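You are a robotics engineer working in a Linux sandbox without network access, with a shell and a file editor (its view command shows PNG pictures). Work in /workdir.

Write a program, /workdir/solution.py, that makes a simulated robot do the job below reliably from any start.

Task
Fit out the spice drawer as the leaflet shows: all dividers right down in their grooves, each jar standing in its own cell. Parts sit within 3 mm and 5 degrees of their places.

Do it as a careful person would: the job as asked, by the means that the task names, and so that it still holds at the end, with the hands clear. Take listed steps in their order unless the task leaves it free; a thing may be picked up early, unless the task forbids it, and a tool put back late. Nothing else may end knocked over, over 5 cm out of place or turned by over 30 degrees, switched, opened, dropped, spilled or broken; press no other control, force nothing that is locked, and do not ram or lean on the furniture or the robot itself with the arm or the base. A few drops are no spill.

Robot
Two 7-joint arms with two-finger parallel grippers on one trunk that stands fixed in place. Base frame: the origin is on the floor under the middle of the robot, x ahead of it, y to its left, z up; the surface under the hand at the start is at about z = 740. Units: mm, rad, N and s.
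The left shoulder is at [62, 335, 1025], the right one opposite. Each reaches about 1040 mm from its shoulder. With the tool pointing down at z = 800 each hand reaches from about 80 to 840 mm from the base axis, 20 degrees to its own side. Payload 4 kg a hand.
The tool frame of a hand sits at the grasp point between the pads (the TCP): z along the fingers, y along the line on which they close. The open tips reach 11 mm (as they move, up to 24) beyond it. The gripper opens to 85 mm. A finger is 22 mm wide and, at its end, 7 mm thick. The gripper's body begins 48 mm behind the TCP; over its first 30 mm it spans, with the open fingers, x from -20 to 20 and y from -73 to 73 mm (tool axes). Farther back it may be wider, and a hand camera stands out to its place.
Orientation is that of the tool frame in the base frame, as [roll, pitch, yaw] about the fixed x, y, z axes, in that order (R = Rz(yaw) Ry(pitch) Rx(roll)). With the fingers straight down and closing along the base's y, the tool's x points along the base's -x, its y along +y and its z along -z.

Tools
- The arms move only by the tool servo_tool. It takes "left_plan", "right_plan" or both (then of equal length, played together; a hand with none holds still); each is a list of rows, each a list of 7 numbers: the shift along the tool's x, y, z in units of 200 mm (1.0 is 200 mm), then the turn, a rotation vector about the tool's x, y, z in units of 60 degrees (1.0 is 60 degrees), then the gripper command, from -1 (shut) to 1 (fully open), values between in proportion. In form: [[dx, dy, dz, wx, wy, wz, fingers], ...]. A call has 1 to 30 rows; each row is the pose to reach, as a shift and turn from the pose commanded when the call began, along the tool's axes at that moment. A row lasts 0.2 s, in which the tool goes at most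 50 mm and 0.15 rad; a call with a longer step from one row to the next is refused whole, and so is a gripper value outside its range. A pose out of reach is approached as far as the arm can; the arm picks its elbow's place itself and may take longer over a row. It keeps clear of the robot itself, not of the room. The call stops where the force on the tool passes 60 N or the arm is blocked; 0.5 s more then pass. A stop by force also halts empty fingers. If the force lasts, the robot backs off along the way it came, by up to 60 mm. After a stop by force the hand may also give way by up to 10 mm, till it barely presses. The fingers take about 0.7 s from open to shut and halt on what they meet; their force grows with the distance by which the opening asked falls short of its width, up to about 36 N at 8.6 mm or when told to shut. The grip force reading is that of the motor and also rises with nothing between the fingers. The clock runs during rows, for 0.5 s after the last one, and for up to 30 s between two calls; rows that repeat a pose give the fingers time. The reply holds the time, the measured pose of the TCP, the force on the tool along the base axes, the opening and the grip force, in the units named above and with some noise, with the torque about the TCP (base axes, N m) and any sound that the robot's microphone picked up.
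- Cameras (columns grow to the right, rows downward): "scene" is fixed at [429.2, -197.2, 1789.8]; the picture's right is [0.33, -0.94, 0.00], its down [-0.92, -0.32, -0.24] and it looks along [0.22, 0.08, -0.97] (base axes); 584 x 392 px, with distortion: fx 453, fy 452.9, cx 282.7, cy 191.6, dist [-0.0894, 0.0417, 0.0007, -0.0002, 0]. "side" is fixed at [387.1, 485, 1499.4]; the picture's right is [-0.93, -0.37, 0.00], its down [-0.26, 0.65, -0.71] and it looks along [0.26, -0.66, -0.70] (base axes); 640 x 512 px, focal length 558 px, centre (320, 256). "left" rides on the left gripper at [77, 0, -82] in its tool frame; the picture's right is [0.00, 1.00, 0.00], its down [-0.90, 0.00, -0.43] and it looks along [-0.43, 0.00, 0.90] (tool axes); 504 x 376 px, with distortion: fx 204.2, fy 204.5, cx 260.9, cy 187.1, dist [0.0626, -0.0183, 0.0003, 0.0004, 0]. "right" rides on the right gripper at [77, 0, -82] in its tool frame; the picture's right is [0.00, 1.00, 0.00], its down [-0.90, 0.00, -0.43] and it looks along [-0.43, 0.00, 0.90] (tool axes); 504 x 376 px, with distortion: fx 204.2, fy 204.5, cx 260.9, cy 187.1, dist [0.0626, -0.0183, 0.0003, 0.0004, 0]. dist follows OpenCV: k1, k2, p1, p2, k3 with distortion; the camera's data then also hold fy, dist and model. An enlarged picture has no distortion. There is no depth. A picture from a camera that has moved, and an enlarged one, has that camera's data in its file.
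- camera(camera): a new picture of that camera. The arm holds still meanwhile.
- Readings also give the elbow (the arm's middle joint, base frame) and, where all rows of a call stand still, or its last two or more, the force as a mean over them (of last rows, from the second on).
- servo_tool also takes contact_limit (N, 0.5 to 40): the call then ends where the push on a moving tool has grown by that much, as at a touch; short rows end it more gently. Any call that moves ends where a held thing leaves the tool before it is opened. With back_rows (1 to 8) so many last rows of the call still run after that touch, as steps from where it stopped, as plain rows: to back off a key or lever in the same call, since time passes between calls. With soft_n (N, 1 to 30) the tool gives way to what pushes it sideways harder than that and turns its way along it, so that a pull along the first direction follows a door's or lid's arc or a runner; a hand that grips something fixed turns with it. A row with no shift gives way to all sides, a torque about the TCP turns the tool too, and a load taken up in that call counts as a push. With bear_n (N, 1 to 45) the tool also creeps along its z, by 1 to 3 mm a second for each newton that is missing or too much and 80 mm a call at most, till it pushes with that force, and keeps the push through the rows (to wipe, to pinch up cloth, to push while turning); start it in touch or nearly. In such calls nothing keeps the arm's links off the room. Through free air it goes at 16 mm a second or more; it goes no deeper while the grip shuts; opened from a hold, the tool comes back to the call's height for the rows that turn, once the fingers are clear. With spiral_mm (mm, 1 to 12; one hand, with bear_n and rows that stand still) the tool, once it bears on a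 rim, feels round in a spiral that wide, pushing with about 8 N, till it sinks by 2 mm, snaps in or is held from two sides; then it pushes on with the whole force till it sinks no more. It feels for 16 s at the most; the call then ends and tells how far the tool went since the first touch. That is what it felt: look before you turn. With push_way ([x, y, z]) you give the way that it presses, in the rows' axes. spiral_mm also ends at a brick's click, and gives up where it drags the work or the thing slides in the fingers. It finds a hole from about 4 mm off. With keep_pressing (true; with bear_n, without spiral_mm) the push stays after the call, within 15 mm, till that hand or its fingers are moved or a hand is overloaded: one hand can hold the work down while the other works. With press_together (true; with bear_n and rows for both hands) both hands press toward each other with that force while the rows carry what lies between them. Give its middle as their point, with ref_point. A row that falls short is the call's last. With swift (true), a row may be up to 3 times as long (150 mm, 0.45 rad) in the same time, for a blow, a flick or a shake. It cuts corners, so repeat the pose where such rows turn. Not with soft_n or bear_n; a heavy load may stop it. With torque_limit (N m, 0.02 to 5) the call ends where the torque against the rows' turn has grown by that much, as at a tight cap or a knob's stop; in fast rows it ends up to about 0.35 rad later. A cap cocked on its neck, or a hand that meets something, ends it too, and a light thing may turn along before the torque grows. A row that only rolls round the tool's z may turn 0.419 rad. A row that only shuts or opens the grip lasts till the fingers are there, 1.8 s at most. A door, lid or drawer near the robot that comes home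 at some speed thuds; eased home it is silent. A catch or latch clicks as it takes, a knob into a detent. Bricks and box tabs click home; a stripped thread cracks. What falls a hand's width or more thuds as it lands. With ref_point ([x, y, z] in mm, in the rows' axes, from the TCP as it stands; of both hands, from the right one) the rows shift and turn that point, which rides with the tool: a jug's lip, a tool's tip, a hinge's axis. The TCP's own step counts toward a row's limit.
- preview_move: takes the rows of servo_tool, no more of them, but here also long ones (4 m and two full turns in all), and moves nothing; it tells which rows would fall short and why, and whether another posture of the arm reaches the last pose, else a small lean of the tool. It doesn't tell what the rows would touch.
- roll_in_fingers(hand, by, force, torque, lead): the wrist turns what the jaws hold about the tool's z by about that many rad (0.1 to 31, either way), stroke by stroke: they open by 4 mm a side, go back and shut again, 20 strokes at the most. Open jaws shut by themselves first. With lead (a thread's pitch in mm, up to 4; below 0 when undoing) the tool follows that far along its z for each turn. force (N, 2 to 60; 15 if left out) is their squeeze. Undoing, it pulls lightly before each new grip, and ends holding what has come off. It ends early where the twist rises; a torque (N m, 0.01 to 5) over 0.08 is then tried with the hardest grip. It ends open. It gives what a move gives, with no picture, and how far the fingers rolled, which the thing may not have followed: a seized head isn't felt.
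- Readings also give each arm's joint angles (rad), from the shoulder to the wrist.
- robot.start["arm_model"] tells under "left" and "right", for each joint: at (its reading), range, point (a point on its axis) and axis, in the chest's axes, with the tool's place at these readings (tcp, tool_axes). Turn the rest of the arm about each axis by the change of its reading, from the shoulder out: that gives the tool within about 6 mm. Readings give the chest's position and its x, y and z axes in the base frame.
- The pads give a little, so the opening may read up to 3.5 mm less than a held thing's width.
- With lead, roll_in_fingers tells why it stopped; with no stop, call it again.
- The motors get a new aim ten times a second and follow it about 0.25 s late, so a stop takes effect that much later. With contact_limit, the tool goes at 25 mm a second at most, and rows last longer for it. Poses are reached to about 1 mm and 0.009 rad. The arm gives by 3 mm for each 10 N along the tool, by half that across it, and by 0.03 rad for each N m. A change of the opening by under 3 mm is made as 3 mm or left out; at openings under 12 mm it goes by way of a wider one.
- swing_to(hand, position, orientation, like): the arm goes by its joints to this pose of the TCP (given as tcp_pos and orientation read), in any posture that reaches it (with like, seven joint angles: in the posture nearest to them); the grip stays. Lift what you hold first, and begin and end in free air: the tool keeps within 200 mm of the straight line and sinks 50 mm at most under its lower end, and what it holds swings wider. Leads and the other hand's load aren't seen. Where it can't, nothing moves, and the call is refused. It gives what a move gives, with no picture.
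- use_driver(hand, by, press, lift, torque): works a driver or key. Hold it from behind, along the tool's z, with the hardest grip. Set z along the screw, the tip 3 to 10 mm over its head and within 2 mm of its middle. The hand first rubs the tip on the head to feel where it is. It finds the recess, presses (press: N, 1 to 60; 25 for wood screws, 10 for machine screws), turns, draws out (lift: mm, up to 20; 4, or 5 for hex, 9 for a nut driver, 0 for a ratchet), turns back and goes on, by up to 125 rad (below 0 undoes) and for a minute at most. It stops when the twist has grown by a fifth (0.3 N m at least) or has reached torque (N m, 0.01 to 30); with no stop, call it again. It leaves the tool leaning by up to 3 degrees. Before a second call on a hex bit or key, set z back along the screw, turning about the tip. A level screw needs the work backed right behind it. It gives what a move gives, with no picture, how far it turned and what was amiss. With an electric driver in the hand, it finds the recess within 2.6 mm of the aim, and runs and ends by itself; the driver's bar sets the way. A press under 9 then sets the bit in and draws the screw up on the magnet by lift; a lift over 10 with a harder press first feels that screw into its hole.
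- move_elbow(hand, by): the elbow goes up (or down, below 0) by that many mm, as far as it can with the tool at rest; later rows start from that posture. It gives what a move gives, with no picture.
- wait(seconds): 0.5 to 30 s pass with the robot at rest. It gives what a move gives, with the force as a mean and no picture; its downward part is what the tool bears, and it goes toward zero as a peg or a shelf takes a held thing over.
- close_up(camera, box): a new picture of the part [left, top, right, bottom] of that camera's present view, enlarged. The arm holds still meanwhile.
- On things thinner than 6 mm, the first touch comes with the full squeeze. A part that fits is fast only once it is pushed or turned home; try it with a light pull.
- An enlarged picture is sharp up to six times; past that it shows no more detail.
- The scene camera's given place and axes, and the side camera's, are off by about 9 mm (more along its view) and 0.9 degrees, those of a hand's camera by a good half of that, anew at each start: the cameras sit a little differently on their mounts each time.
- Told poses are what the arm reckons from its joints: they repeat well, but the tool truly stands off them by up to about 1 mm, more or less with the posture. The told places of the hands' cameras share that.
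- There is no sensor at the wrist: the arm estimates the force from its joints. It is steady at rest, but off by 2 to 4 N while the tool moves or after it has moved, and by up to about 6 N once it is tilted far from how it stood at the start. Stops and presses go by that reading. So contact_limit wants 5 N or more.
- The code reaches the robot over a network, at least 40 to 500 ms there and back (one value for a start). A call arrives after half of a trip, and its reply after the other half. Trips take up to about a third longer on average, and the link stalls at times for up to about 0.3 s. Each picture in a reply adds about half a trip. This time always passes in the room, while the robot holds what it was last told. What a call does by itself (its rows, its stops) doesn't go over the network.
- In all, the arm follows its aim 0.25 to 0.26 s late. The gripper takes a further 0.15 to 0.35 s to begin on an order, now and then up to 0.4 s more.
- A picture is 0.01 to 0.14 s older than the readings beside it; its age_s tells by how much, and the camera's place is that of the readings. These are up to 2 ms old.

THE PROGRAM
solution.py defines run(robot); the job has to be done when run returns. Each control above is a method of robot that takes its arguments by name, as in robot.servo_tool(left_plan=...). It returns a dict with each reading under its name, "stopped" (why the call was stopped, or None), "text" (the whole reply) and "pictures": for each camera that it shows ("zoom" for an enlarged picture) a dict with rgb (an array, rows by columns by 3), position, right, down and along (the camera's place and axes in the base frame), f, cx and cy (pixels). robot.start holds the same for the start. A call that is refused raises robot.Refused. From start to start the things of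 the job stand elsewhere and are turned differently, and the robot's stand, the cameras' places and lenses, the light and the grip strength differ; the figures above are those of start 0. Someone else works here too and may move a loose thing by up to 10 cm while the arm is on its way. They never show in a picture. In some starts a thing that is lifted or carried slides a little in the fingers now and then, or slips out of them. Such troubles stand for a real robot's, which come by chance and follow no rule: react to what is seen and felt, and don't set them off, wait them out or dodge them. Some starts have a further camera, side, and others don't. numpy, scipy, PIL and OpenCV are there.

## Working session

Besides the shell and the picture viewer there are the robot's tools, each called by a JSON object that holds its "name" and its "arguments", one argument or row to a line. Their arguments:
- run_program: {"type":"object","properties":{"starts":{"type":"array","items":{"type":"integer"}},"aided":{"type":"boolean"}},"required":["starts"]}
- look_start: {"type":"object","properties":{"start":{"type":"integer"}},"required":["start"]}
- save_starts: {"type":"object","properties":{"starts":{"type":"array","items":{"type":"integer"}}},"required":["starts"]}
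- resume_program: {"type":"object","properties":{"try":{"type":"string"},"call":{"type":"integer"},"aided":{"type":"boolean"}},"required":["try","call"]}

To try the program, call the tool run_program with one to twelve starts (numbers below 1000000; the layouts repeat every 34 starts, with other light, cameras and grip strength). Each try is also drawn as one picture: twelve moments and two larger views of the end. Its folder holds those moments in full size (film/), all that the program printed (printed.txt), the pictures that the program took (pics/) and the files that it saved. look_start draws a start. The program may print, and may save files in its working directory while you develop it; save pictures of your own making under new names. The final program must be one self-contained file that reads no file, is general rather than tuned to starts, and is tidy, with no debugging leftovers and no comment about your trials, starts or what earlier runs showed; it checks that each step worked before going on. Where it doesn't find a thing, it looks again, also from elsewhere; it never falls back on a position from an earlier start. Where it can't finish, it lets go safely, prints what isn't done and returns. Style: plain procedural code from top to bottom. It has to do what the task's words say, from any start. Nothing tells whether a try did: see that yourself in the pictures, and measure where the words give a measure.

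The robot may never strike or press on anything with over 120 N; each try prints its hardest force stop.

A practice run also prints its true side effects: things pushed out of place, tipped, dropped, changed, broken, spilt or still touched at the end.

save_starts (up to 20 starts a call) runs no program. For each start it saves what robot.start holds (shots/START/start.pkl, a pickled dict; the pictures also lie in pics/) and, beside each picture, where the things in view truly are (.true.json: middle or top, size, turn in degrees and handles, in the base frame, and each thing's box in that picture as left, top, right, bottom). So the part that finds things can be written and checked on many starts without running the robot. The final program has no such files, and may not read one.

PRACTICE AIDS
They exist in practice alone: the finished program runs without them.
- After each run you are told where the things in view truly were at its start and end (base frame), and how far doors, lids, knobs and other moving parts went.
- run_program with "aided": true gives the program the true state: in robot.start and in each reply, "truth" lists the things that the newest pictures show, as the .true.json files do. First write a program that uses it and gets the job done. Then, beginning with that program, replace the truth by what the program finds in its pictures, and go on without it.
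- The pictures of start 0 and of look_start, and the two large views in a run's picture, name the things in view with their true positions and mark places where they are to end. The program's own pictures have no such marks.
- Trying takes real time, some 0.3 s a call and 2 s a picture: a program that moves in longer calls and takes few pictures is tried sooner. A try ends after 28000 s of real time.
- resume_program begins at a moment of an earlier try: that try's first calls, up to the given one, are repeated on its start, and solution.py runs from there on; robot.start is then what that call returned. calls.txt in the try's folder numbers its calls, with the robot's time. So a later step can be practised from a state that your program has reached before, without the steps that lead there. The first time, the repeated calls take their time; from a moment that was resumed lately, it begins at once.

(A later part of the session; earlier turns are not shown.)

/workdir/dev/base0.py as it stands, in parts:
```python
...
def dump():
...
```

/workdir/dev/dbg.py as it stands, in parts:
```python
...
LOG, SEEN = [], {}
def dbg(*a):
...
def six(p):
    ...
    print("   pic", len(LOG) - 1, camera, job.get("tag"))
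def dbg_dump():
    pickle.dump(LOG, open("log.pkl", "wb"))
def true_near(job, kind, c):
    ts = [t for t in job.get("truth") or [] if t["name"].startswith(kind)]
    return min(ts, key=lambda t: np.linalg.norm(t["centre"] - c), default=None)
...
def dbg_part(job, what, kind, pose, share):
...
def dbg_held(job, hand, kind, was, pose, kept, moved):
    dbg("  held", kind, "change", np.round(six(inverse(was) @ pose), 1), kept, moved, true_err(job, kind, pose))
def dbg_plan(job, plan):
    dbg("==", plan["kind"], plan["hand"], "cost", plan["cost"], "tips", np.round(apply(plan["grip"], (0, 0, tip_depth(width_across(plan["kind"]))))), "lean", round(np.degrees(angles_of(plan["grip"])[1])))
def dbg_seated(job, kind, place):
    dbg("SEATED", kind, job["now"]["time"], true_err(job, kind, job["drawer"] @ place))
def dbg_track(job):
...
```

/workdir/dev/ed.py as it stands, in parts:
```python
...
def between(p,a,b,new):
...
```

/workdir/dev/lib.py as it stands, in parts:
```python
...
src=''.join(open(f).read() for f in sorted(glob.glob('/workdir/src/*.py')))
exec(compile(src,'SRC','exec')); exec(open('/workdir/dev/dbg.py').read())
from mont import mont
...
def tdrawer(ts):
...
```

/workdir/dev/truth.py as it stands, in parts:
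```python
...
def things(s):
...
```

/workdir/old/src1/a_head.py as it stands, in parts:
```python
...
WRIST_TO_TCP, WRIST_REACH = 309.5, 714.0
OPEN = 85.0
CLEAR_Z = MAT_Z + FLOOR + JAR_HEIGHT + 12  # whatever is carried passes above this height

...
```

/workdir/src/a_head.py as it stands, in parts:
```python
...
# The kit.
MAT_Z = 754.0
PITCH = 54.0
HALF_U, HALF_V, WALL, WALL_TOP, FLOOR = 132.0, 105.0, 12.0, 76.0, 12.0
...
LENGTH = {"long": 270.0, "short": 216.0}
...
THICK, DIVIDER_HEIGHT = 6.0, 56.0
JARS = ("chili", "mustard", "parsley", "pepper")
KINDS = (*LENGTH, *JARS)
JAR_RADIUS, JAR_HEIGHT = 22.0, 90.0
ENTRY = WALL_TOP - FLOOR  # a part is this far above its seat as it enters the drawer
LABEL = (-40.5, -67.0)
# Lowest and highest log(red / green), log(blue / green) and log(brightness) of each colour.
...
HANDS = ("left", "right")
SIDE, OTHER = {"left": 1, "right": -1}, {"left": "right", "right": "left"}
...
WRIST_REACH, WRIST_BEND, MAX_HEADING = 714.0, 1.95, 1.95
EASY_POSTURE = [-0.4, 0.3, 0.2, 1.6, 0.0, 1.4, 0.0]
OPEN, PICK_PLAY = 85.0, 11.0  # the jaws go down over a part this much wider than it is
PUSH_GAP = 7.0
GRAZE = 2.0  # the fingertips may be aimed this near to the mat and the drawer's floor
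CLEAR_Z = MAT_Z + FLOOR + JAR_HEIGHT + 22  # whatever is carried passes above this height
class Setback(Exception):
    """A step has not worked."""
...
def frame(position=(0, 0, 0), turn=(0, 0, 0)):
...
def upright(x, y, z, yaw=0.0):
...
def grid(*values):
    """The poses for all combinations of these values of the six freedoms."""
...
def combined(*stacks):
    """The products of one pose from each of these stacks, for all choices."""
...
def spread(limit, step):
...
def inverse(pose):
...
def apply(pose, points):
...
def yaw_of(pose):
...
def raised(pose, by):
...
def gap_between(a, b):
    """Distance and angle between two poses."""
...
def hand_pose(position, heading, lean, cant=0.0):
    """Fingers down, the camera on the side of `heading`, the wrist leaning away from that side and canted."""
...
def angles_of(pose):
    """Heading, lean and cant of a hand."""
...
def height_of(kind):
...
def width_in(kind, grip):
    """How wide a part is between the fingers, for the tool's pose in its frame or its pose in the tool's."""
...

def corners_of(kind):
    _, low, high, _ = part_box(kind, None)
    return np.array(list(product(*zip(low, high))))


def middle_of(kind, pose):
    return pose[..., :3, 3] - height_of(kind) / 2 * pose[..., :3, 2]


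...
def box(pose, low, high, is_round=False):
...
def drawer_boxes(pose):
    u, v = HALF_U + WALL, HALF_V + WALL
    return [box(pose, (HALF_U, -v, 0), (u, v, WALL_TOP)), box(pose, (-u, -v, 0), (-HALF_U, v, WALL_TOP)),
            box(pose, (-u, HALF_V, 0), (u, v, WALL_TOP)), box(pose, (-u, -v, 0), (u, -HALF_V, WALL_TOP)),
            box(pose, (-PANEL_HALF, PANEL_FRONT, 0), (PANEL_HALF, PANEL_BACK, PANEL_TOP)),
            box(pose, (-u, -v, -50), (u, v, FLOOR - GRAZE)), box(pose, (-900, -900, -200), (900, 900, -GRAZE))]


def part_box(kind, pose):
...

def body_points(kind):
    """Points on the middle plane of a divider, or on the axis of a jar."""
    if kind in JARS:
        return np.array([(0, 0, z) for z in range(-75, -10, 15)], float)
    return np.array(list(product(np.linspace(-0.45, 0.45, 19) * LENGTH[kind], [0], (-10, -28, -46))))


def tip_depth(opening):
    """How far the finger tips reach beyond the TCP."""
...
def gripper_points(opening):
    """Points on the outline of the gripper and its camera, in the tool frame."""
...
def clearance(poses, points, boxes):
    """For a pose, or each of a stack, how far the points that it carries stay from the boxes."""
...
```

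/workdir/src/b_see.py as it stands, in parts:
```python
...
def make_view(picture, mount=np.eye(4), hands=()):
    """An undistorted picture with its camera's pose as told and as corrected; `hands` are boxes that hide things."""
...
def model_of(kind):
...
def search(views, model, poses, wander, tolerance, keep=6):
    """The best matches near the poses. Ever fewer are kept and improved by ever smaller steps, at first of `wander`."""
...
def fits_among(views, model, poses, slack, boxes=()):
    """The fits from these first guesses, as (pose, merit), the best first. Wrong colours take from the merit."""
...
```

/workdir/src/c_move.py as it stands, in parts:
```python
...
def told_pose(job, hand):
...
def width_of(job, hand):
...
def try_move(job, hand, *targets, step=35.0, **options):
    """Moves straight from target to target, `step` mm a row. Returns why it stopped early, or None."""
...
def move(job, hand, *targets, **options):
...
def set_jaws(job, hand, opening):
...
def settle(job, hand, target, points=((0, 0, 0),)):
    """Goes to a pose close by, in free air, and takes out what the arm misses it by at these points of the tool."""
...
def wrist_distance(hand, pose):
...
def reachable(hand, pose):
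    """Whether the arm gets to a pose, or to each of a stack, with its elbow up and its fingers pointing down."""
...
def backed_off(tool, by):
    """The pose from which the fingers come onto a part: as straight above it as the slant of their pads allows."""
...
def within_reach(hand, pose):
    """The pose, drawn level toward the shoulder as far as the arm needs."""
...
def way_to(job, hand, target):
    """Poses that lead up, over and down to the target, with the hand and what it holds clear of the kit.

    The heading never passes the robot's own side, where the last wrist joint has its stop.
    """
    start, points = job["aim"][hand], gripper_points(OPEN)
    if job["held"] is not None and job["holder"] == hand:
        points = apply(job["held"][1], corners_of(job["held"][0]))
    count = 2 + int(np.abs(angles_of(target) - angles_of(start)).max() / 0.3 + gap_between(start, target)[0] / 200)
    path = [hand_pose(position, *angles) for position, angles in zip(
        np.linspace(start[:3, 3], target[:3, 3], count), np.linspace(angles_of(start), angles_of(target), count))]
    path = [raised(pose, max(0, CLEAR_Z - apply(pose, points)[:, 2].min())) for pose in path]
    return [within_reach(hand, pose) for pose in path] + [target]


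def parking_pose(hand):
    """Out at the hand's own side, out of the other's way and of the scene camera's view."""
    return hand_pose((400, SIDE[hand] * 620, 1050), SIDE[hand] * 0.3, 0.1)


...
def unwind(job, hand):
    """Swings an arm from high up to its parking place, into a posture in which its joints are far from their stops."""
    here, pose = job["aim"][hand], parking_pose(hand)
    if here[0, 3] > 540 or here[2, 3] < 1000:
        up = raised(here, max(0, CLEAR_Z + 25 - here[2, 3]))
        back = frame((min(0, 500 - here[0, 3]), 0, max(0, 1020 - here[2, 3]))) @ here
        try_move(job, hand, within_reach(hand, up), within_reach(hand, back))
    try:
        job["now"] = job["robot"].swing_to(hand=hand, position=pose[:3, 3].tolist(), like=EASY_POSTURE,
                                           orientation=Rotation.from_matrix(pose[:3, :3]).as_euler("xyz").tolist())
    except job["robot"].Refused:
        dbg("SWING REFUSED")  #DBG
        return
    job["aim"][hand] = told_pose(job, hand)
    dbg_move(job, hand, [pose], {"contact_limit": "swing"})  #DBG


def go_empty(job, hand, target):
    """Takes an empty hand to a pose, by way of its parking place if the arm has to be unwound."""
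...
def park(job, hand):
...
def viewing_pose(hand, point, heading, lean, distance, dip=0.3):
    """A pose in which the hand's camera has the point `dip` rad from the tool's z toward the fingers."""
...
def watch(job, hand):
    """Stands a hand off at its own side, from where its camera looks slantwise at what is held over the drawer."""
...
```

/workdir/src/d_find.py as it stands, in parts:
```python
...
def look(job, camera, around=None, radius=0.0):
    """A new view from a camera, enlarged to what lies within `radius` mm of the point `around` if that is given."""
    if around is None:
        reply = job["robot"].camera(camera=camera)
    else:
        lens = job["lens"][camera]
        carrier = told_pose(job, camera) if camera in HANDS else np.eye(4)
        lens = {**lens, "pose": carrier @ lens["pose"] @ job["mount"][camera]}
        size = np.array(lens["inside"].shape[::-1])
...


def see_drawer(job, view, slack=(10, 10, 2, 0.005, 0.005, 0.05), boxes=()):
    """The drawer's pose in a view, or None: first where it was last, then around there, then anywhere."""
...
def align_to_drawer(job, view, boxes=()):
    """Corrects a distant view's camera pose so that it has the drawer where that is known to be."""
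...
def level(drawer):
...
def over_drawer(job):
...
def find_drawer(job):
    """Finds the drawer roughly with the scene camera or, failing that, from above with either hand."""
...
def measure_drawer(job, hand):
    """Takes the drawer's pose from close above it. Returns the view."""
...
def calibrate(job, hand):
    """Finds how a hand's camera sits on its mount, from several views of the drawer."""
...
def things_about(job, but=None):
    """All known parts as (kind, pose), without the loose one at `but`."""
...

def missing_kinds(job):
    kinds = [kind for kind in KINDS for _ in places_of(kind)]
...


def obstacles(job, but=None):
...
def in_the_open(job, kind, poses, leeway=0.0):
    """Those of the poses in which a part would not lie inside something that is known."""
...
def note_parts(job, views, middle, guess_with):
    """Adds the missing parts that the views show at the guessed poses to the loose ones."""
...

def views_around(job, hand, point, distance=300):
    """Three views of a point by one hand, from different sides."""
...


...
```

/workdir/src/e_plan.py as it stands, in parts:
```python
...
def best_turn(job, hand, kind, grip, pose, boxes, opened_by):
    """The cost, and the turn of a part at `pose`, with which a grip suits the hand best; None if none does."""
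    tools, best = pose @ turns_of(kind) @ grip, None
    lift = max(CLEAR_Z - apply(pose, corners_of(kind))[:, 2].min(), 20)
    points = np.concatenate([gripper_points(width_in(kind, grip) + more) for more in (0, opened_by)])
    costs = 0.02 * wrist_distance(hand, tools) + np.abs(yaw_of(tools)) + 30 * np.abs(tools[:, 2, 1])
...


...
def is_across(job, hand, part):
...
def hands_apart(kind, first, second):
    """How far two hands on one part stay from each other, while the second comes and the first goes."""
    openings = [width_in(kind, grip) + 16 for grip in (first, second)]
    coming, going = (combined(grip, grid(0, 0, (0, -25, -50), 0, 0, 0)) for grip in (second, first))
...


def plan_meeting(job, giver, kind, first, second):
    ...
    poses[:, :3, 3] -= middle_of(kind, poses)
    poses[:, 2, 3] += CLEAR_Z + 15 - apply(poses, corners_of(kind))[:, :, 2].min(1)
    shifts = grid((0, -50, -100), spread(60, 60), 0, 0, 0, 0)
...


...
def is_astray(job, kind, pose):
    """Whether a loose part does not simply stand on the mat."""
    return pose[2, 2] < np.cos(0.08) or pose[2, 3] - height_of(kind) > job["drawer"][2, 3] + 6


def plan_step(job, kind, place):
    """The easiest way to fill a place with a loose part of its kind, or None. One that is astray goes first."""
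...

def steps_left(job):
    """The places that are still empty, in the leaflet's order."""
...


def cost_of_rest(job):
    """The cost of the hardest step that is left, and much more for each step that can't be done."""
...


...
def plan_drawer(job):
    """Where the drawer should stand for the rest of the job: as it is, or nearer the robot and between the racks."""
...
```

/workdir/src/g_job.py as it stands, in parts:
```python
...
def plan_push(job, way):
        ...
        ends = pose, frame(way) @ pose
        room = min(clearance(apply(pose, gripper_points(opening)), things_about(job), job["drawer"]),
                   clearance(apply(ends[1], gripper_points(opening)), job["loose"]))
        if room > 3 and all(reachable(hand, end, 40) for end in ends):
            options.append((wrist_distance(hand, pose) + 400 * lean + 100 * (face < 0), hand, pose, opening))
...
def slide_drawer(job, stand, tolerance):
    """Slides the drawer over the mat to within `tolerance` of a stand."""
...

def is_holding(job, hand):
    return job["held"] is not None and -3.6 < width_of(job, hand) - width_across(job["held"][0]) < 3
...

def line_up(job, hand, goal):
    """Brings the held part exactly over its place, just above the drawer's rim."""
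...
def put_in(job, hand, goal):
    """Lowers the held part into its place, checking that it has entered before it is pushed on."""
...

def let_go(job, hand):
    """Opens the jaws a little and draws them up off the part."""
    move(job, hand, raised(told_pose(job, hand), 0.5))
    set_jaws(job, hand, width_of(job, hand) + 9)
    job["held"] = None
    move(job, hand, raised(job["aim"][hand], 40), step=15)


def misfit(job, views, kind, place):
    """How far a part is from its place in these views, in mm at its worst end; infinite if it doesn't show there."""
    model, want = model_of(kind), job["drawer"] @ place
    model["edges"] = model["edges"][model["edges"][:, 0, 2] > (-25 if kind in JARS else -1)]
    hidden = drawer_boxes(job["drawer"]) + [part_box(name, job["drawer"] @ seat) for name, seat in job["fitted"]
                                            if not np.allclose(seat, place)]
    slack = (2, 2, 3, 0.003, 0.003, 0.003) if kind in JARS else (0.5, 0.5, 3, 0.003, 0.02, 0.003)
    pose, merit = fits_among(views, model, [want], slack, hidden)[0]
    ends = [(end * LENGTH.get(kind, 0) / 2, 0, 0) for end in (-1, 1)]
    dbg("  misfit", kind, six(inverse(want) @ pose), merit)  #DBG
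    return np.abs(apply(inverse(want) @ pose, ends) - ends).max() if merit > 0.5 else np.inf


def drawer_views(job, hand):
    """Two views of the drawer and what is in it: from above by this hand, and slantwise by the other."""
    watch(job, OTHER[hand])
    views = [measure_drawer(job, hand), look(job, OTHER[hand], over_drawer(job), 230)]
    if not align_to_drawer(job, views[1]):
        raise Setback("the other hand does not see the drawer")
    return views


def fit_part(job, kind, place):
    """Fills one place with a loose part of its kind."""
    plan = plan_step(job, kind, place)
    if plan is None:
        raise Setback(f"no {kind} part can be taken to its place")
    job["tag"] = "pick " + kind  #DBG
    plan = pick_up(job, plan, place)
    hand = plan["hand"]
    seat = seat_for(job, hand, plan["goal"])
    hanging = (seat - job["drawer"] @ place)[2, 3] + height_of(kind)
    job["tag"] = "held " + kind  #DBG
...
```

```bash
cd /workdir && python3 - <<'E'
import sys; sys.path.insert(0,'dev'); from ed import *
sub('src/a_head.py','''            box(pose, (-u, -v, -50), (u, v, FLOOR - GRAZE)), box(pose, (-900, -900, -200), (900, 900, -GRAZE))]''','''            box(pose, (-u, -v, 0), (u, v, FLOOR - GRAZE))]''')
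sub('src/a_head.py','MAT_Z = 754.0','TABLE_Z, MAT_Z = 740.0, 754.0')
sub('src/a_head.py','''def body_points''','''def lowest_of(kind, pose):
    """The height of a part's lowest point."""
    if kind in JARS:
        upness = np.abs(pose[..., 2, 2]).clip(0, 1)
        return middle_of(kind, pose)[..., 2] - JAR_HEIGHT / 2 * upness - JAR_RADIUS * np.sqrt(1 - upness ** 2)
    return middle_of(kind, pose)[..., 2] - np.abs(pose[..., 2, :3]) @ (LENGTH[kind], THICK, DIVIDER_HEIGHT) / 2


def body_points''')
between('src/a_head.py','def corners_of','def middle_of','')
sub('src/e_plan.py','''    lift = max(CLEAR_Z - apply(pose, corners_of(kind))[:, 2].min(), 20)
''','''    lift, ground = max(CLEAR_Z - lowest_of(kind, pose), 20), min(job["drawer"][2, 3], lowest_of(kind, pose) + 1)
    boxes = [*boxes, box(np.eye(4), (0, -2000, 0), (2000, 2000, ground - GRAZE))]
''')
sub('src/e_plan.py','apply(poses, corners_of(kind))[:, :, 2].min(1)','lowest_of(kind, poses)')
sub('src/e_plan.py','pose[2, 3] - height_of(kind) > job','lowest_of(kind, pose) > job')
between('src/c_move.py','    start, points = job["aim"][hand], gripper_points(OPEN)','def parking_pose','''    start, path = job["aim"][hand], []
    count = 2 + int(np.abs(angles_of(target) - angles_of(start)).max() / 0.3 + gap_between(start, target)[0] / 200)
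    for position, angles in zip(np.linspace(start[:3, 3], target[:3, 3], count),
                                np.linspace(angles_of(start), angles_of(target), count)):
        pose = hand_pose(position, *angles)
        lowest = apply(pose, gripper_points(OPEN))[:, 2].min()
        if job["holder"] == hand:
            lowest = min(lowest, lowest_of(job["held"][0], pose @ job["held"][1]))
        path.append(within_reach(hand, raised(pose, max(0, CLEAR_Z - lowest))))
    return [*path, target]


''')
between('src/c_move.py','    here, pose = job["aim"][hand], parking_pose(hand)','    try:','''    here, pose = job["aim"][hand], parking_pose(hand)
    x, y, z = here[:3, 3]
    away = (min(0, 500 - x), SIDE[hand] * max(0, 200 - SIDE[hand] * y), max(0, 1020 - z))
    if np.linalg.norm(away) > 30:
        try_move(job, hand, *way_to(job, hand, within_reach(hand, frame(away) @ here)))
''')
between('src/d_find.py','def views_around','','''def views_around(job, hand, point):
    """Three views of a point by one hand, from different sides, and from other ones after each setback."""
    park(job, OTHER[hand])
    views, swerve = [], 0.3 * np.sin(2 * job["setbacks"])
    for heading, lean in ((-0.9, 0.7), (0.9, 0.7), (0, 0.25)):
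        go_empty(job, hand, viewing_pose(hand, point, SIDE[hand] * (heading + swerve), lean, 300, 0.2))
        views.append(look(job, hand))
    return views


def drawer_views(job, hand):
    """Two views of the drawer and what is in it: from above by this hand, and slantwise by the other."""
    watch(job, OTHER[hand])
    views = [measure_drawer(job, hand), look(job, OTHER[hand], over_drawer(job), 230)]
    if not align_to_drawer(job, views[1]):
        raise Setback("the other hand does not see the drawer")
    return views


def misfit(job, views, kind, place):
    """How far a part is from its place in these views, in mm at its worst end; infinite if it doesn't show there."""
    model, want = model_of(kind), job["drawer"] @ place
    model["edges"] = model["edges"][model["edges"][:, 0, 2] > (-25 if kind in JARS else -1)]
    hidden = drawer_boxes(job["drawer"]) + [part_box(name, job["drawer"] @ seat) for name, seat in job["fitted"]
                                            if not np.allclose(seat, place)]
    slack = (2, 2, 3, 0.003, 0.003, 0.003) if kind in JARS else (0.5, 0.5, 3, 0.003, 0.02, 0.003)
    pose, merit = fits_among(views, model, [want], slack, hidden)[0]
    ends = [(end * LENGTH.get(kind, 0) / 2, 0, 0) for end in (-1, 1)]
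    dbg("  misfit", kind, six(inverse(want) @ pose), merit)  #DBG
    return np.abs(apply(inverse(want) @ pose, ends) - ends).max() if merit > 0.5 else np.inf


def survey(job):
    """Finds all parts: standing beside the drawer, or else in their places, or else lying anywhere."""
    job["loose"], looked = [], []
    for hand in HANDS:
        middle = apply(job["home"], (0, 0, 40)) + (0, SIDE[hand] * 290, 0)
        if missing_kinds(job):
            looked.append((views_around(job, hand, middle), middle))
            note_parts(job, *looked[-1], standing_guesses)
    if missing_kinds(job):
        hand = HANDS[job["setbacks"] % 2]
        views = drawer_views(job, hand)
        for kind, place in steps_left(job):
            if kind in missing_kinds(job) and misfit(job, views, kind, place) < SEATED:
                job["fitted"].append((kind, place))
    if missing_kinds(job):
        looked.insert(0, (views_around(job, hand, over_drawer(job)), over_drawer(job)))
        for views, middle in looked:
            note_parts(job, views, middle, fallen_guesses)
    for hand, aside in product(HANDS, (560, 150)):
        middle = apply(job["home"], (0, 0, 20)) + (-100, SIDE[hand] * aside, 0)
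        if missing_kinds(job) and job["setbacks"] > 1:
            note_parts(job, views_around(job, hand, middle), middle, fallen_guesses)


def look_closely(job, hand, part):
    """Measures a loose part, and checks the jars that stand by it, with the hand's camera. Returns its new pose."""
    view = look(job, hand)
    for index, (kind, pose) in enumerate(job["loose"]):
        if pose is part or kind in JARS and gap_between(pose, part)[0] < 130:
            slack = (3, 3, 1, 0.003, 0.003, 0.003) if kind in JARS else (1, 2.5, 1, 0.005, 0.003, 0.015)
            seen, merit = fits_among([view], model_of(kind), [pose], slack, obstacles(job, pose))[0]
            dbg_part(job, "close" if pose is part else "  by", kind, seen, merit)  #DBG
            if pose is part:
                if merit < 0.5:
                    raise Setback(f"the {kind} part is not where it was")
                found = seen
                job["loose"][index] = kind, seen
    return found


def locate_held(job, views):
    """Measures how the part sits in the fingers, where it may have slid and turned. Returns its pose."""
    (kind, held), tool = job["held"], told_pose(job, job["holder"])
    model, pads, closing = model_of(kind), tool @ frame((0, 0, 10)), np.abs(held[1, :3])
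    slack = np.r_[3 - 2 * closing, 0.005 + 0.025 * closing]
    slips = combined(pads, grid(spread(16, 4), 0, np.arange(-12, 33, 4), 0, spread(0.6, 0.035), 0),
                     inverse(pads) @ tool @ held)
    guesses = search(views, model, slips, np.r_[3 - 2.5 * closing, 0.002 + 0.02 * closing], 4)
    kept, moved = (fits_among(views, model, poses, slack, obstacles(job))[0] for poses in ([tool @ held], guesses))
    pose, merit = moved if moved[1] > kept[1] + 0.03 else kept
    dbg_held(job, job["holder"], kind, tool @ held, pose, kept[1], moved[1])  #DBG
    if merit < 0.45:
        raise Setback("it is not clear how the part sits in the fingers")
    job["held"] = kind, inverse(tool) @ pose
    return pose


def measure_held(job, hand):
    """Measures the drawer, and the part that is held over it, with the cameras of both hands. Returns its pose."""
    kind, pose = job["held"][0], told_pose(job, hand) @ job["held"][1]
    own, hidden = look(job, hand), [part_box(kind, pose)]
    drawer = see_drawer(job, own, boxes=hidden)
    if drawer is None:
        raise Setback("the drawer is not where it was")
    job["drawer"] = level(drawer)
    watch(job, OTHER[hand])
    slantwise = look(job, OTHER[hand], (over_drawer(job) + middle_of(kind, pose)) / 2, 250)
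    if not align_to_drawer(job, slantwise, hidden):
        raise Setback("the other hand does not see the drawer")
    return locate_held(job, [own, slantwise])
''')
sub('src/a_head.py','LABEL = (','SEATED = 3.5  # a part that is seen this near to its place is in it\nLABEL = (')
# steps_left moves up beside missing_kinds
s=open('src/e_plan.py').read(); i=s.index('def steps_left'); j=s.index('def cost_of_rest'); f=s[i:j]; open('src/e_plan.py','w').write(s[:i]+s[j:])
sub('src/d_find.py','def missing_kinds',f+'def missing_kinds')
sub('src/g_job.py','''        room = min(clearance(apply(pose, gripper_points(opening)), things_about(job), job["drawer"]),
                   clearance(apply(ends[1], gripper_points(opening)), job["loose"]))
        if room > 3 and all(reachable(hand, end, 40) for end in ends):''','''        room = min(clearance(pose, gripper_points(opening), obstacles(job)),
                   clearance(ends[1], gripper_points(opening), [part_box(*part) for part in job["loose"]]))
        if room > 3 and reachable(hand, raised(np.array(ends), 40)).all():''')
between('src/g_job.py','def is_holding','def line_up','''def grips(job, hand, kind, grip):
    """Whether the fingers have halted at the width of the part."""
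    return -3.6 < width_of(job, hand) - width_in(kind, grip) < 3


def is_holding(job):
    return job["holder"] is not None and grips(job, job["holder"], *job["held"])


def close_on(job, hand, kind, part, grip):
    """Brings the open jaws round a part and shuts them. If that fails, the same grip is shunned from then on."""
    tool = part @ grip
    job["failed"].append(tool)
    move(job, hand, tool, step=10, contact_limit=10)
    set_jaws(job, hand, 0)
    if not grips(job, hand, kind, grip):
        raise Setback("the fingers have missed the part")
    job["failed"].pop()
    shift = (inverse(told_pose(job, hand)) @ tool)[:3, 3] * (1, 0, 1)
    job["holder"], job["held"] = hand, (kind, frame(shift) @ inverse(grip))


def pick_up(job, plan):
    """Takes a loose part, looking on the way down whether it is still there, and lifts it off."""
    hand, kind, part, grip = (plan[key] for key in ("hand", "kind", "part", "grip"))
    (park if is_across(job, hand, part) or is_astray(job, kind, part) else watch)(job, OTHER[hand])
    go_empty(job, hand, within_reach(hand, backed_off(part @ grip, 110)))
    part = look_closely(job, hand, part)
    set_jaws(job, hand, width_in(kind, grip) + PICK_PLAY)
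    settle(job, hand, backed_off(part @ grip, 55))
    part = look_closely(job, hand, part)
    close_on(job, hand, kind, part, grip)
    job["loose"], job["taken_from"] = [(name, pose) for name, pose in job["loose"] if pose is not part], part
    move(job, hand, raised(part @ grip, 25), step=12)


def hand_over(job, plan):
    """Passes the held part, above the drawer, to the other hand, which takes it by its top."""
    giver, taker, kind, grip = plan["hand"], OTHER[plan["hand"]], plan["kind"], plan["second"]
    move(job, giver, *way_to(job, giver, plan["meeting"] @ plan["grip"]))
    go_empty(job, taker, plan["meeting"] @ grip @ frame((0, 0, -110)))
    set_jaws(job, taker, width_in(kind, grip) + HANDOVER_PLAY)
    part = locate_held(job, [look(job, hand) for hand in HANDS])
    if hands_apart(kind, inverse(job["held"][1]), grip) < 4 or not reachable(taker, part @ grip):
        raise Setback("the other hand cannot take the part as it is held")
    settle(job, taker, part @ grip @ frame((0, 0, -60)))
    close_on(job, taker, kind, locate_held(job, [look(job, hand) for hand in HANDS]), grip)
    set_jaws(job, giver, width_of(job, giver) + HANDOVER_PLAY)
    move(job, giver, job["aim"][giver] @ frame((0, 0, -90)), step=15)
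    park(job, giver)
    watch(job, giver)


def seat_for(job, hand, goal):
    """The hand's pose at which the part, as it now sits in the fingers, is home."""
    kind, held = job["held"]
    seat = job["drawer"] @ goal @ inverse(held)
    if (clearance(seat, gripper_points(width_in(kind, held)), obstacles(job)) < -1
            or abs(yaw_of(seat)) > MAX_HEADING + 0.5 or wrist_distance(hand, raised(seat, ENTRY)) > WRIST_REACH + 12):
        raise Setback("the part cannot be put in as it is held")
    return seat


''')
sub('src/g_job.py','is_holding(job, hand)','is_holding(job)')
sub('src/a_head.py','OPEN, PICK_PLAY = 85.0, 11.0  # the jaws go down over a part this much wider than it is','OPEN = 85.0\nPICK_PLAY, HANDOVER_PLAY = 11.0, 16.0  # the jaws go round a part this much wider than it is')
sub('src/e_plan.py','width_in(kind, grip) + 16 for','width_in(kind, grip) + HANDOVER_PLAY for')
between('src/g_job.py','def let_go','','''def let_go(job, hand):
    """Opens the jaws a little and draws them off what they are round."""
    try_move(job, hand, raised(told_pose(job, hand), 0.5))
    set_jaws(job, hand, min(OPEN, width_of(job, hand) + 9))
    if job["holder"] == hand:
        job["holder"] = job["held"] = None
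    try_move(job, hand, backed_off(job["aim"][hand], 55), step=15)


def put_down(job):
    """Stands the held part where one of its kind stood, or else lays it where it was taken from or where it is."""
    hand, (kind, held) = job["holder"], job["held"]
    spots = np.array([pose for name, pose in job["stands"] if name == kind]).reshape(-1, 4, 4)
    spots = sorted(in_the_open(job, kind, spots, -12), key=lambda spot: gap_between(spot, job["taken_from"])[0])
    for spot in [*spots, job["taken_from"]]:
        choice = best_turn(job, hand, kind, inverse(held), spot, obstacles(job), 8)
        if choice:
            above = raised(spot @ choice[1] @ inverse(held), 35)
            if not try_move(job, hand, *way_to(job, hand, above)):
                settle(job, hand, above)
            break
    height = lowest_of(kind, told_pose(job, hand) @ held) - TABLE_Z
    try_move(job, hand, raised(job["aim"][hand], -height - 5), step=5, contact_limit=10)
    let_go(job, hand)


def fit_part(job, kind, place):
    """Fills one place with a loose part of its kind."""
    plan = plan_step(job, kind, place)
    if plan is None:
        raise Setback(f"no {kind} part can be taken to its place")
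    job["tag"] = "pick " + kind; dbg_plan(job, plan)  #DBG
    pick_up(job, plan)
    if "meeting" in plan:
        job["tag"] = "pass " + kind  #DBG
        hand_over(job, plan)
    hand = job["holder"]
    job["tag"] = "held " + kind  #DBG
    above = raised(seat_for(job, hand, plan["goal"]), CLEAR_Z - MAT_Z - FLOOR)
    dbg_inject(job, hand, kind, above)  #DBG
    move(job, hand, *way_to(job, hand, above))
    put_in(job, hand, plan["goal"])
    let_go(job, hand)
    job["tag"] = "after " + kind  #DBG
    if misfit(job, drawer_views(job, hand), kind, place) > SEATED:
        raise Setback(f"the {kind} part does not sit in its place")
    job["fitted"].append((kind, place))
    job["setbacks"] = 0
    dbg_seated(job, kind, place)  #DBG


# ---------------------------------------------------------------- the job

def new_job(robot):
    job = {"robot": robot, "now": robot.start, "jaws": dict.fromkeys(HANDS, OPEN), "setbacks": 0, "failed": [],
           "drawer": None, "home": None, "stands": [], "loose": [], "fitted": [], "holder": None, "held": None,
           "mount": dict.fromkeys((*HANDS, "scene"), np.eye(4)), "calibrated": set(),
           "lens": {hand: make_view(robot.start["pictures"][hand]) for hand in HANDS}}
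    job["aim"] = {hand: told_pose(job, hand) for hand in HANDS}
    for hand in HANDS:
        job["lens"][hand]["pose"] = inverse(job["aim"][hand]) @ job["lens"][hand]["pose"]
    dbg_start(job)  #DBG
    return job


def clear_hands(job):
    """Puts down what is held, and takes both hands off the work and out to the sides."""
    if not is_holding(job):
        job["holder"] = job["held"] = None
    for hand in HANDS:
        if hand != job["holder"] and job["jaws"][hand] < OPEN:
            let_go(job, hand)
            park(job, hand)
    if job["holder"] is not None:
        put_down(job)
    for hand in HANDS:
        park(job, hand)


def take_stock(job):
    """Finds the drawer and all parts afresh."""
    job["tag"] = "find"  #DBG
    find_drawer(job)
    job["tag"] = "calib"  #DBG
    if len(job["calibrated"]) == len(HANDS):
        measure_drawer(job, HANDS[job["setbacks"] % 2])
    for hand in HANDS:
        if hand not in job["calibrated"]:
            calibrate(job, hand)
    if job["home"] is None:
        job["home"] = job["drawer"]
    job["tag"] = "survey"  #DBG
    survey(job)
    dbg("missing", missing_kinds(job))  #DBG
    job["stands"] += [(kind, pose) for kind, pose in job["loose"] if not is_astray(job, kind, pose)
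                      and all(gap_between(pose, other)[0] > 20 for _, other in job["stands"])]


def check_drawer(job):
    """Looks from both sides whether every part sits in its place. One that doesn't is to be fitted again."""
    job["tag"] = "check"  #DBG
    doubtful = job["fitted"]
    for hand in HANDS:
        if doubtful:
            views = drawer_views(job, hand)
            doubtful = [step for step in doubtful if misfit(job, views, *step) > SEATED]
    if doubtful:
        job["fitted"] = [step for step in job["fitted"] if all(step is not other for other in doubtful)]
        raise Setback("not every part sits in its place")


def fit_out(job):
    """Does what is left of the job."""
    job["tag"] = "slide"  #DBG
    if not any(is_astray(job, *part) for part in job["loose"]):
        slide_drawer(job, plan_drawer(job), 8)
    while steps_left(job):
        fit_part(job, *steps_left(job)[0])
    job["tag"] = "back"  #DBG
    slide_drawer(job, job["home"], 25)
    check_drawer(job)


def run(robot):
    job = new_job(robot)
    for _ in range(30):
        try:
            clear_hands(job)
            if job["setbacks"] > 5:
                break
            take_stock(job)
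            fit_out(job)
            clear_hands(job)
            print("The drawer is fitted out.")
            dbg_dump(job)  #DBG
            return
        except (Setback, robot.Refused) as trouble:
            print(f"Setback: {trouble}.")
            dbg_trouble(job)  #DBG
            job["setbacks"] += 1
    left = [kind if kind in JARS else kind + " divider" for kind, _ in steps_left(job)]
    print("Not done:", ", ".join(left) or "the drawer is not back at its stand")
    dbg_dump(job)  #DBG
''')
sub('src/d_find.py','''        carrier = told_pose(job, camera) if camera in HANDS else np.eye(4)
        lens = {**lens, "pose": carrier @ lens["pose"] @ job["mount"][camera]}''','''        lens = {**lens, "pose": told_pose(job, camera) @ lens["pose"] @ job["mount"][camera]}''')
between('dev/dbg.py','def dbg_dump','def true_near','''def dbg_dump(job):
    pickle.dump(LOG, open("log.pkl", "wb")); print("END", job["now"]["time"]); print(" " * 3000)
def dbg_start(job):
    job["truth"] = job["robot"].start.get("truth"); job["dice"] = np.random.default_rng(int(abs(job["now"]["left_tcp_pos"][0]) * 10) + SALT)
def dbg_trouble(job):
    print("TROUBLE", job["now"]["time"], job.get("tag")); pickle.dump(LOG, open("log.pkl", "wb"))
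INJECT, SALT = {}, 0
def dbg_inject(job, hand, kind, above):
    key = "jar" if kind in JARS else kind
    n = job.setdefault("count", {}); n[key] = n.get(key, 0) + 1
    due = job.setdefault("due", {k: int(job["dice"].integers(1, 4)) for k in ("long", "short", "jar")})
    if key in INJECT and n[key] == due[key]:
        path = way_to(job, hand, above); k = job["dice"].uniform(0, 1) * (len(path) - 1); i = int(k)
        stop = frame((k - i) * (path[i + 1] - path[i])[:3, 3]) @ path[i]
        move(job, hand, *path[:i + 1], stop); set_jaws(job, hand, width_of(job, hand) + 8); set_jaws(job, hand, 0)
        print("INJECTED", kind, round(k / (len(path) - 1), 2)); raise Setback("injected drop")
''')
between('dev/dbg.py','def dbg_plan','def dbg_seated','''def dbg_plan(job, plan):
    g = plan["grip"]
    dbg("==", plan["kind"], plan["hand"], "cost", plan["cost"], "tips", np.round(apply(g, (0, 0, tip_depth(width_in(plan["kind"], g))))), "hlc", np.round(np.degrees(angles_of(plan["part"] @ g))), *(["MEET", *[np.round(np.r_[(plan["meeting"] @ x)[:3, 3], np.degrees(angles_of(plan["meeting"] @ x))]) for x in (g, plan["second"])]] if "meeting" in plan else []))
''')
E
echo "" > dev/plain.py; ./mk.sh plain.py
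cat > dev/t_plan.py <<'E'
from lib import *
def jobof(s):
    ts=things(s); loose=[(t['name'].split()[0],upright(*t['centre'][:2],t['foot_top_z'][1],np.radians(t['yaw']))) for t in ts if t['name'].split()[0] in KINDS]
    return dict(drawer=tdrawer(ts),home=tdrawer(ts),loose=loose,stands=list(loose),fitted=[],failed=[])
def one(s):
    job=jobof(s); t0=time.time(); D0=job['drawer']; D=plan_drawer(job); job['drawer']=D; out=[]
    for kind,place in steps_left(job):
        p=plan_step(job,kind,place)
        if not p: out.append('----'); continue
        job['loose']=[x for x in job['loose'] if x[1] is not p['part']]; job['fitted'].append((kind,place))
        t=apply(p['grip'],(0,0,tip_depth(width_in(kind,p['grip']))))
        out.append(p['hand'][0]+str(round(np.degrees(angles_of(p['grip'])[1])))+(f'/{-t[2]:.0f}' if round(-t[2]) not in (36,19) else '')+('!' if p['cost']>56 else ''))
    return f"{s} {D0[0,3]:.0f} {np.degrees(yaw_of(D0)):.0f} pull {(D-D0)[:2,3].round()} {' '.join(out)} t{time.time()-t0:.0f}"
if __name__=='__main__':
    from multiprocessing import Pool
    with Pool(2) as P: print('\n'.join(P.map(one,range(34))))
E
cd dev && OMP_NUM_THREADS=1 python3 t_plan.py
```

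```text
1618 solution.py
0 609 -2 pull [0. 0.] l20/30 l20 l20 r15/30 r15/30 r15/30 r15/30 l20 l20 l20 l20 t3
1 724 -89 pull [-45.   0.] r20/30 l25/30 l25 r15/30 r15/30 r15/30 r15/30 l20 l25 l35/13 r20 t14
2 690 -79 pull [0. 0.] l25/30 l20/30 l20 r15/30 r15/30 r15/30 r15/30 l20 l25 l30/13 l35/13 t3
3 690 174 pull [-30.   0.] l20/30 l20 l20 r25/24 r15/30 r15/30 r15/30 l30 l20 l20 l20 t6
4 688 96 pull [-15. -20.] l20/30 l30 r20 r15/30 r15/30 r15/30 r15/30 l30/13 l25/13 l20 l20 t9
5 558 -93 pull [0. 0.] l20/30 l20 l25 r15/30 r15/30 r15/30 r15/30 l20 l20 l20 l20 t2
6 715 -88 pull [-30.   0.] l25/30 l20 l20 r15/30 r15/30 r15/30 r15/30 l20 l20 l25 l30/13 t8
7 713 -91 pull [-45.   0.] r20/30 l20/30 l20 r15/30 r15/30 r15/30 r15/30 l20 l25 l30/13 l35/13 t12
8 713 -89 pull [-45.   0.] l25/30 l20 l20/24 r15/30 r15/30 r15/30 r15/30 l20 l20 l25 l30/13 t12
9 675 -90 pull [0. 0.] r20/30 l25/30 l20 r15/30 r15/30 r15/30 r15/30 l20 l25 l35/13 r20 t3
10 627 175 pull [0. 0.] l20/30 l20 l20 r15/30 r15/30 r15/30 r20/16 l30 l25 l20 l20 t2
11 608 2 pull [  0. -20.] l20/30 l20 l20/16 r15/30 r15/30 r15/30 r15/30 l20 l20 l20 l20 t6
12 772 -86 pull [-105.    0.] l25/30 l20 l20/30 r15/30 r15/30 r15/30 r15/30 l20 l20 l25 l35/13 t26
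13 706 -9 pull [-15.   0.] l20/30 l20 l30/30 r15/30 r15/30 r15/30 r25/24 l20 l20 l20 l25/13 t4
14 737 -4 pull [-75. -20.] l20/30 l20/30 l20 r15/30 r15/30 r15/30 r20/24 l25/13 l20 l20 l20 t15
15 720 -89 pull [-45.   0.] r20/30 l25/30 l20 r15/30 r15/30 r15/30 r15/30 l20 l25 l30 r20 t13
16 735 -89 pull [-45.   0.] r20/30 r20/30 l20 r15/30 r15/30 r15/30 r15/30 l25/13 l35/13 r25 r20 t18
17 711 -87 pull [-45.   0.] l25/30 l20 l20 r15/30 r15/30 r15/30 r15/30 l20 l20 l25 r20 t12
18 752 -89 pull [-75.   0.] l25/30 l20 l25 r15/30 r15/30 r15/30 r15/30 l20 l20 l25 l25 t19
19 660 -91 pull [0. 0.] l20/30 l20/30 l20 r15/30 r15/30 r15/30 r20/11 l20 l20 l20 l25 t3
20 659 -89 pull [0. 0.] r20/30 l25/30 l20 r15/30 r15/30 r15/30 r15/30 l20 l25 l30/13 r20 t4
21 591 85 pull [0. 0.] l20/30 l20 l20 r15/30 r15/30 r15/30 r15/30 l20 l20 l20 l20 t2
22 619 -91 pull [0. 0.] l25/30 l20 l20/11 r15/30 r15/30 r15/30 r15/30 l20 l20 l20 l25 t5
23 624 -167 pull [0. 0.] l25/30 l20 l20 r15/30 r15/30 r15/30 r15/30 l35 l30/13 l25 l20 t3
24 668 -89 pull [0. 0.] r20/30 l20/30 l10 r15/30 r15/30 r15/30 r15/30 l20 l20 l25 r20 t3
25 540 172 pull [0. 0.] l20/30 l20 l20 r15/30 r15/30 r15/30 r15/30 l25 l20 l20 l20 t2
26 755 -91 pull [-90.   0.] l25/30 l20 l20 r15/30 r15/30 r15/30 r15/30 l20 l20 l25 l30/13 t22
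27 684 -91 pull [0. 0.] l25/30 l20 l20 r20/24 r15/30 r15/30 r15/30 l25 l20 l20 l25 t3
28 606 88 pull [0. 0.] l20/30 l20 l20 r15/30 r15/30 r15/30 r15/30 l20 l20 l20 l20 t2
29 727 -87 pull [-45.   0.] l25/30 l20 l20 r15/30 r15/30 r15/30 r15/30 l20 l20 l25 l35/13 t12
30 604 -89 pull [0. 0.] l25/30 l20 l20 r15/30 r15/30 r15/30 r15/30 l20 l20 l25 l30/13 t2
31 665 -89 pull [0. 0.] r20/30 l20/30 l20 r15/30 r15/30 r15/30 r15/30 l20 l20 l25 r20 t4
32 623 -90 pull [0. 0.] l20/30 l20 l20 r15/30 r15/30 r15/30 r15/30 l25 l20 l20 l25 t2
33 690 -173 pull [-60.   0.] l20/30 l20 l20 r20/24 r15/30 r15/30 r15/30 l30 l25 l20 l20 t11
```

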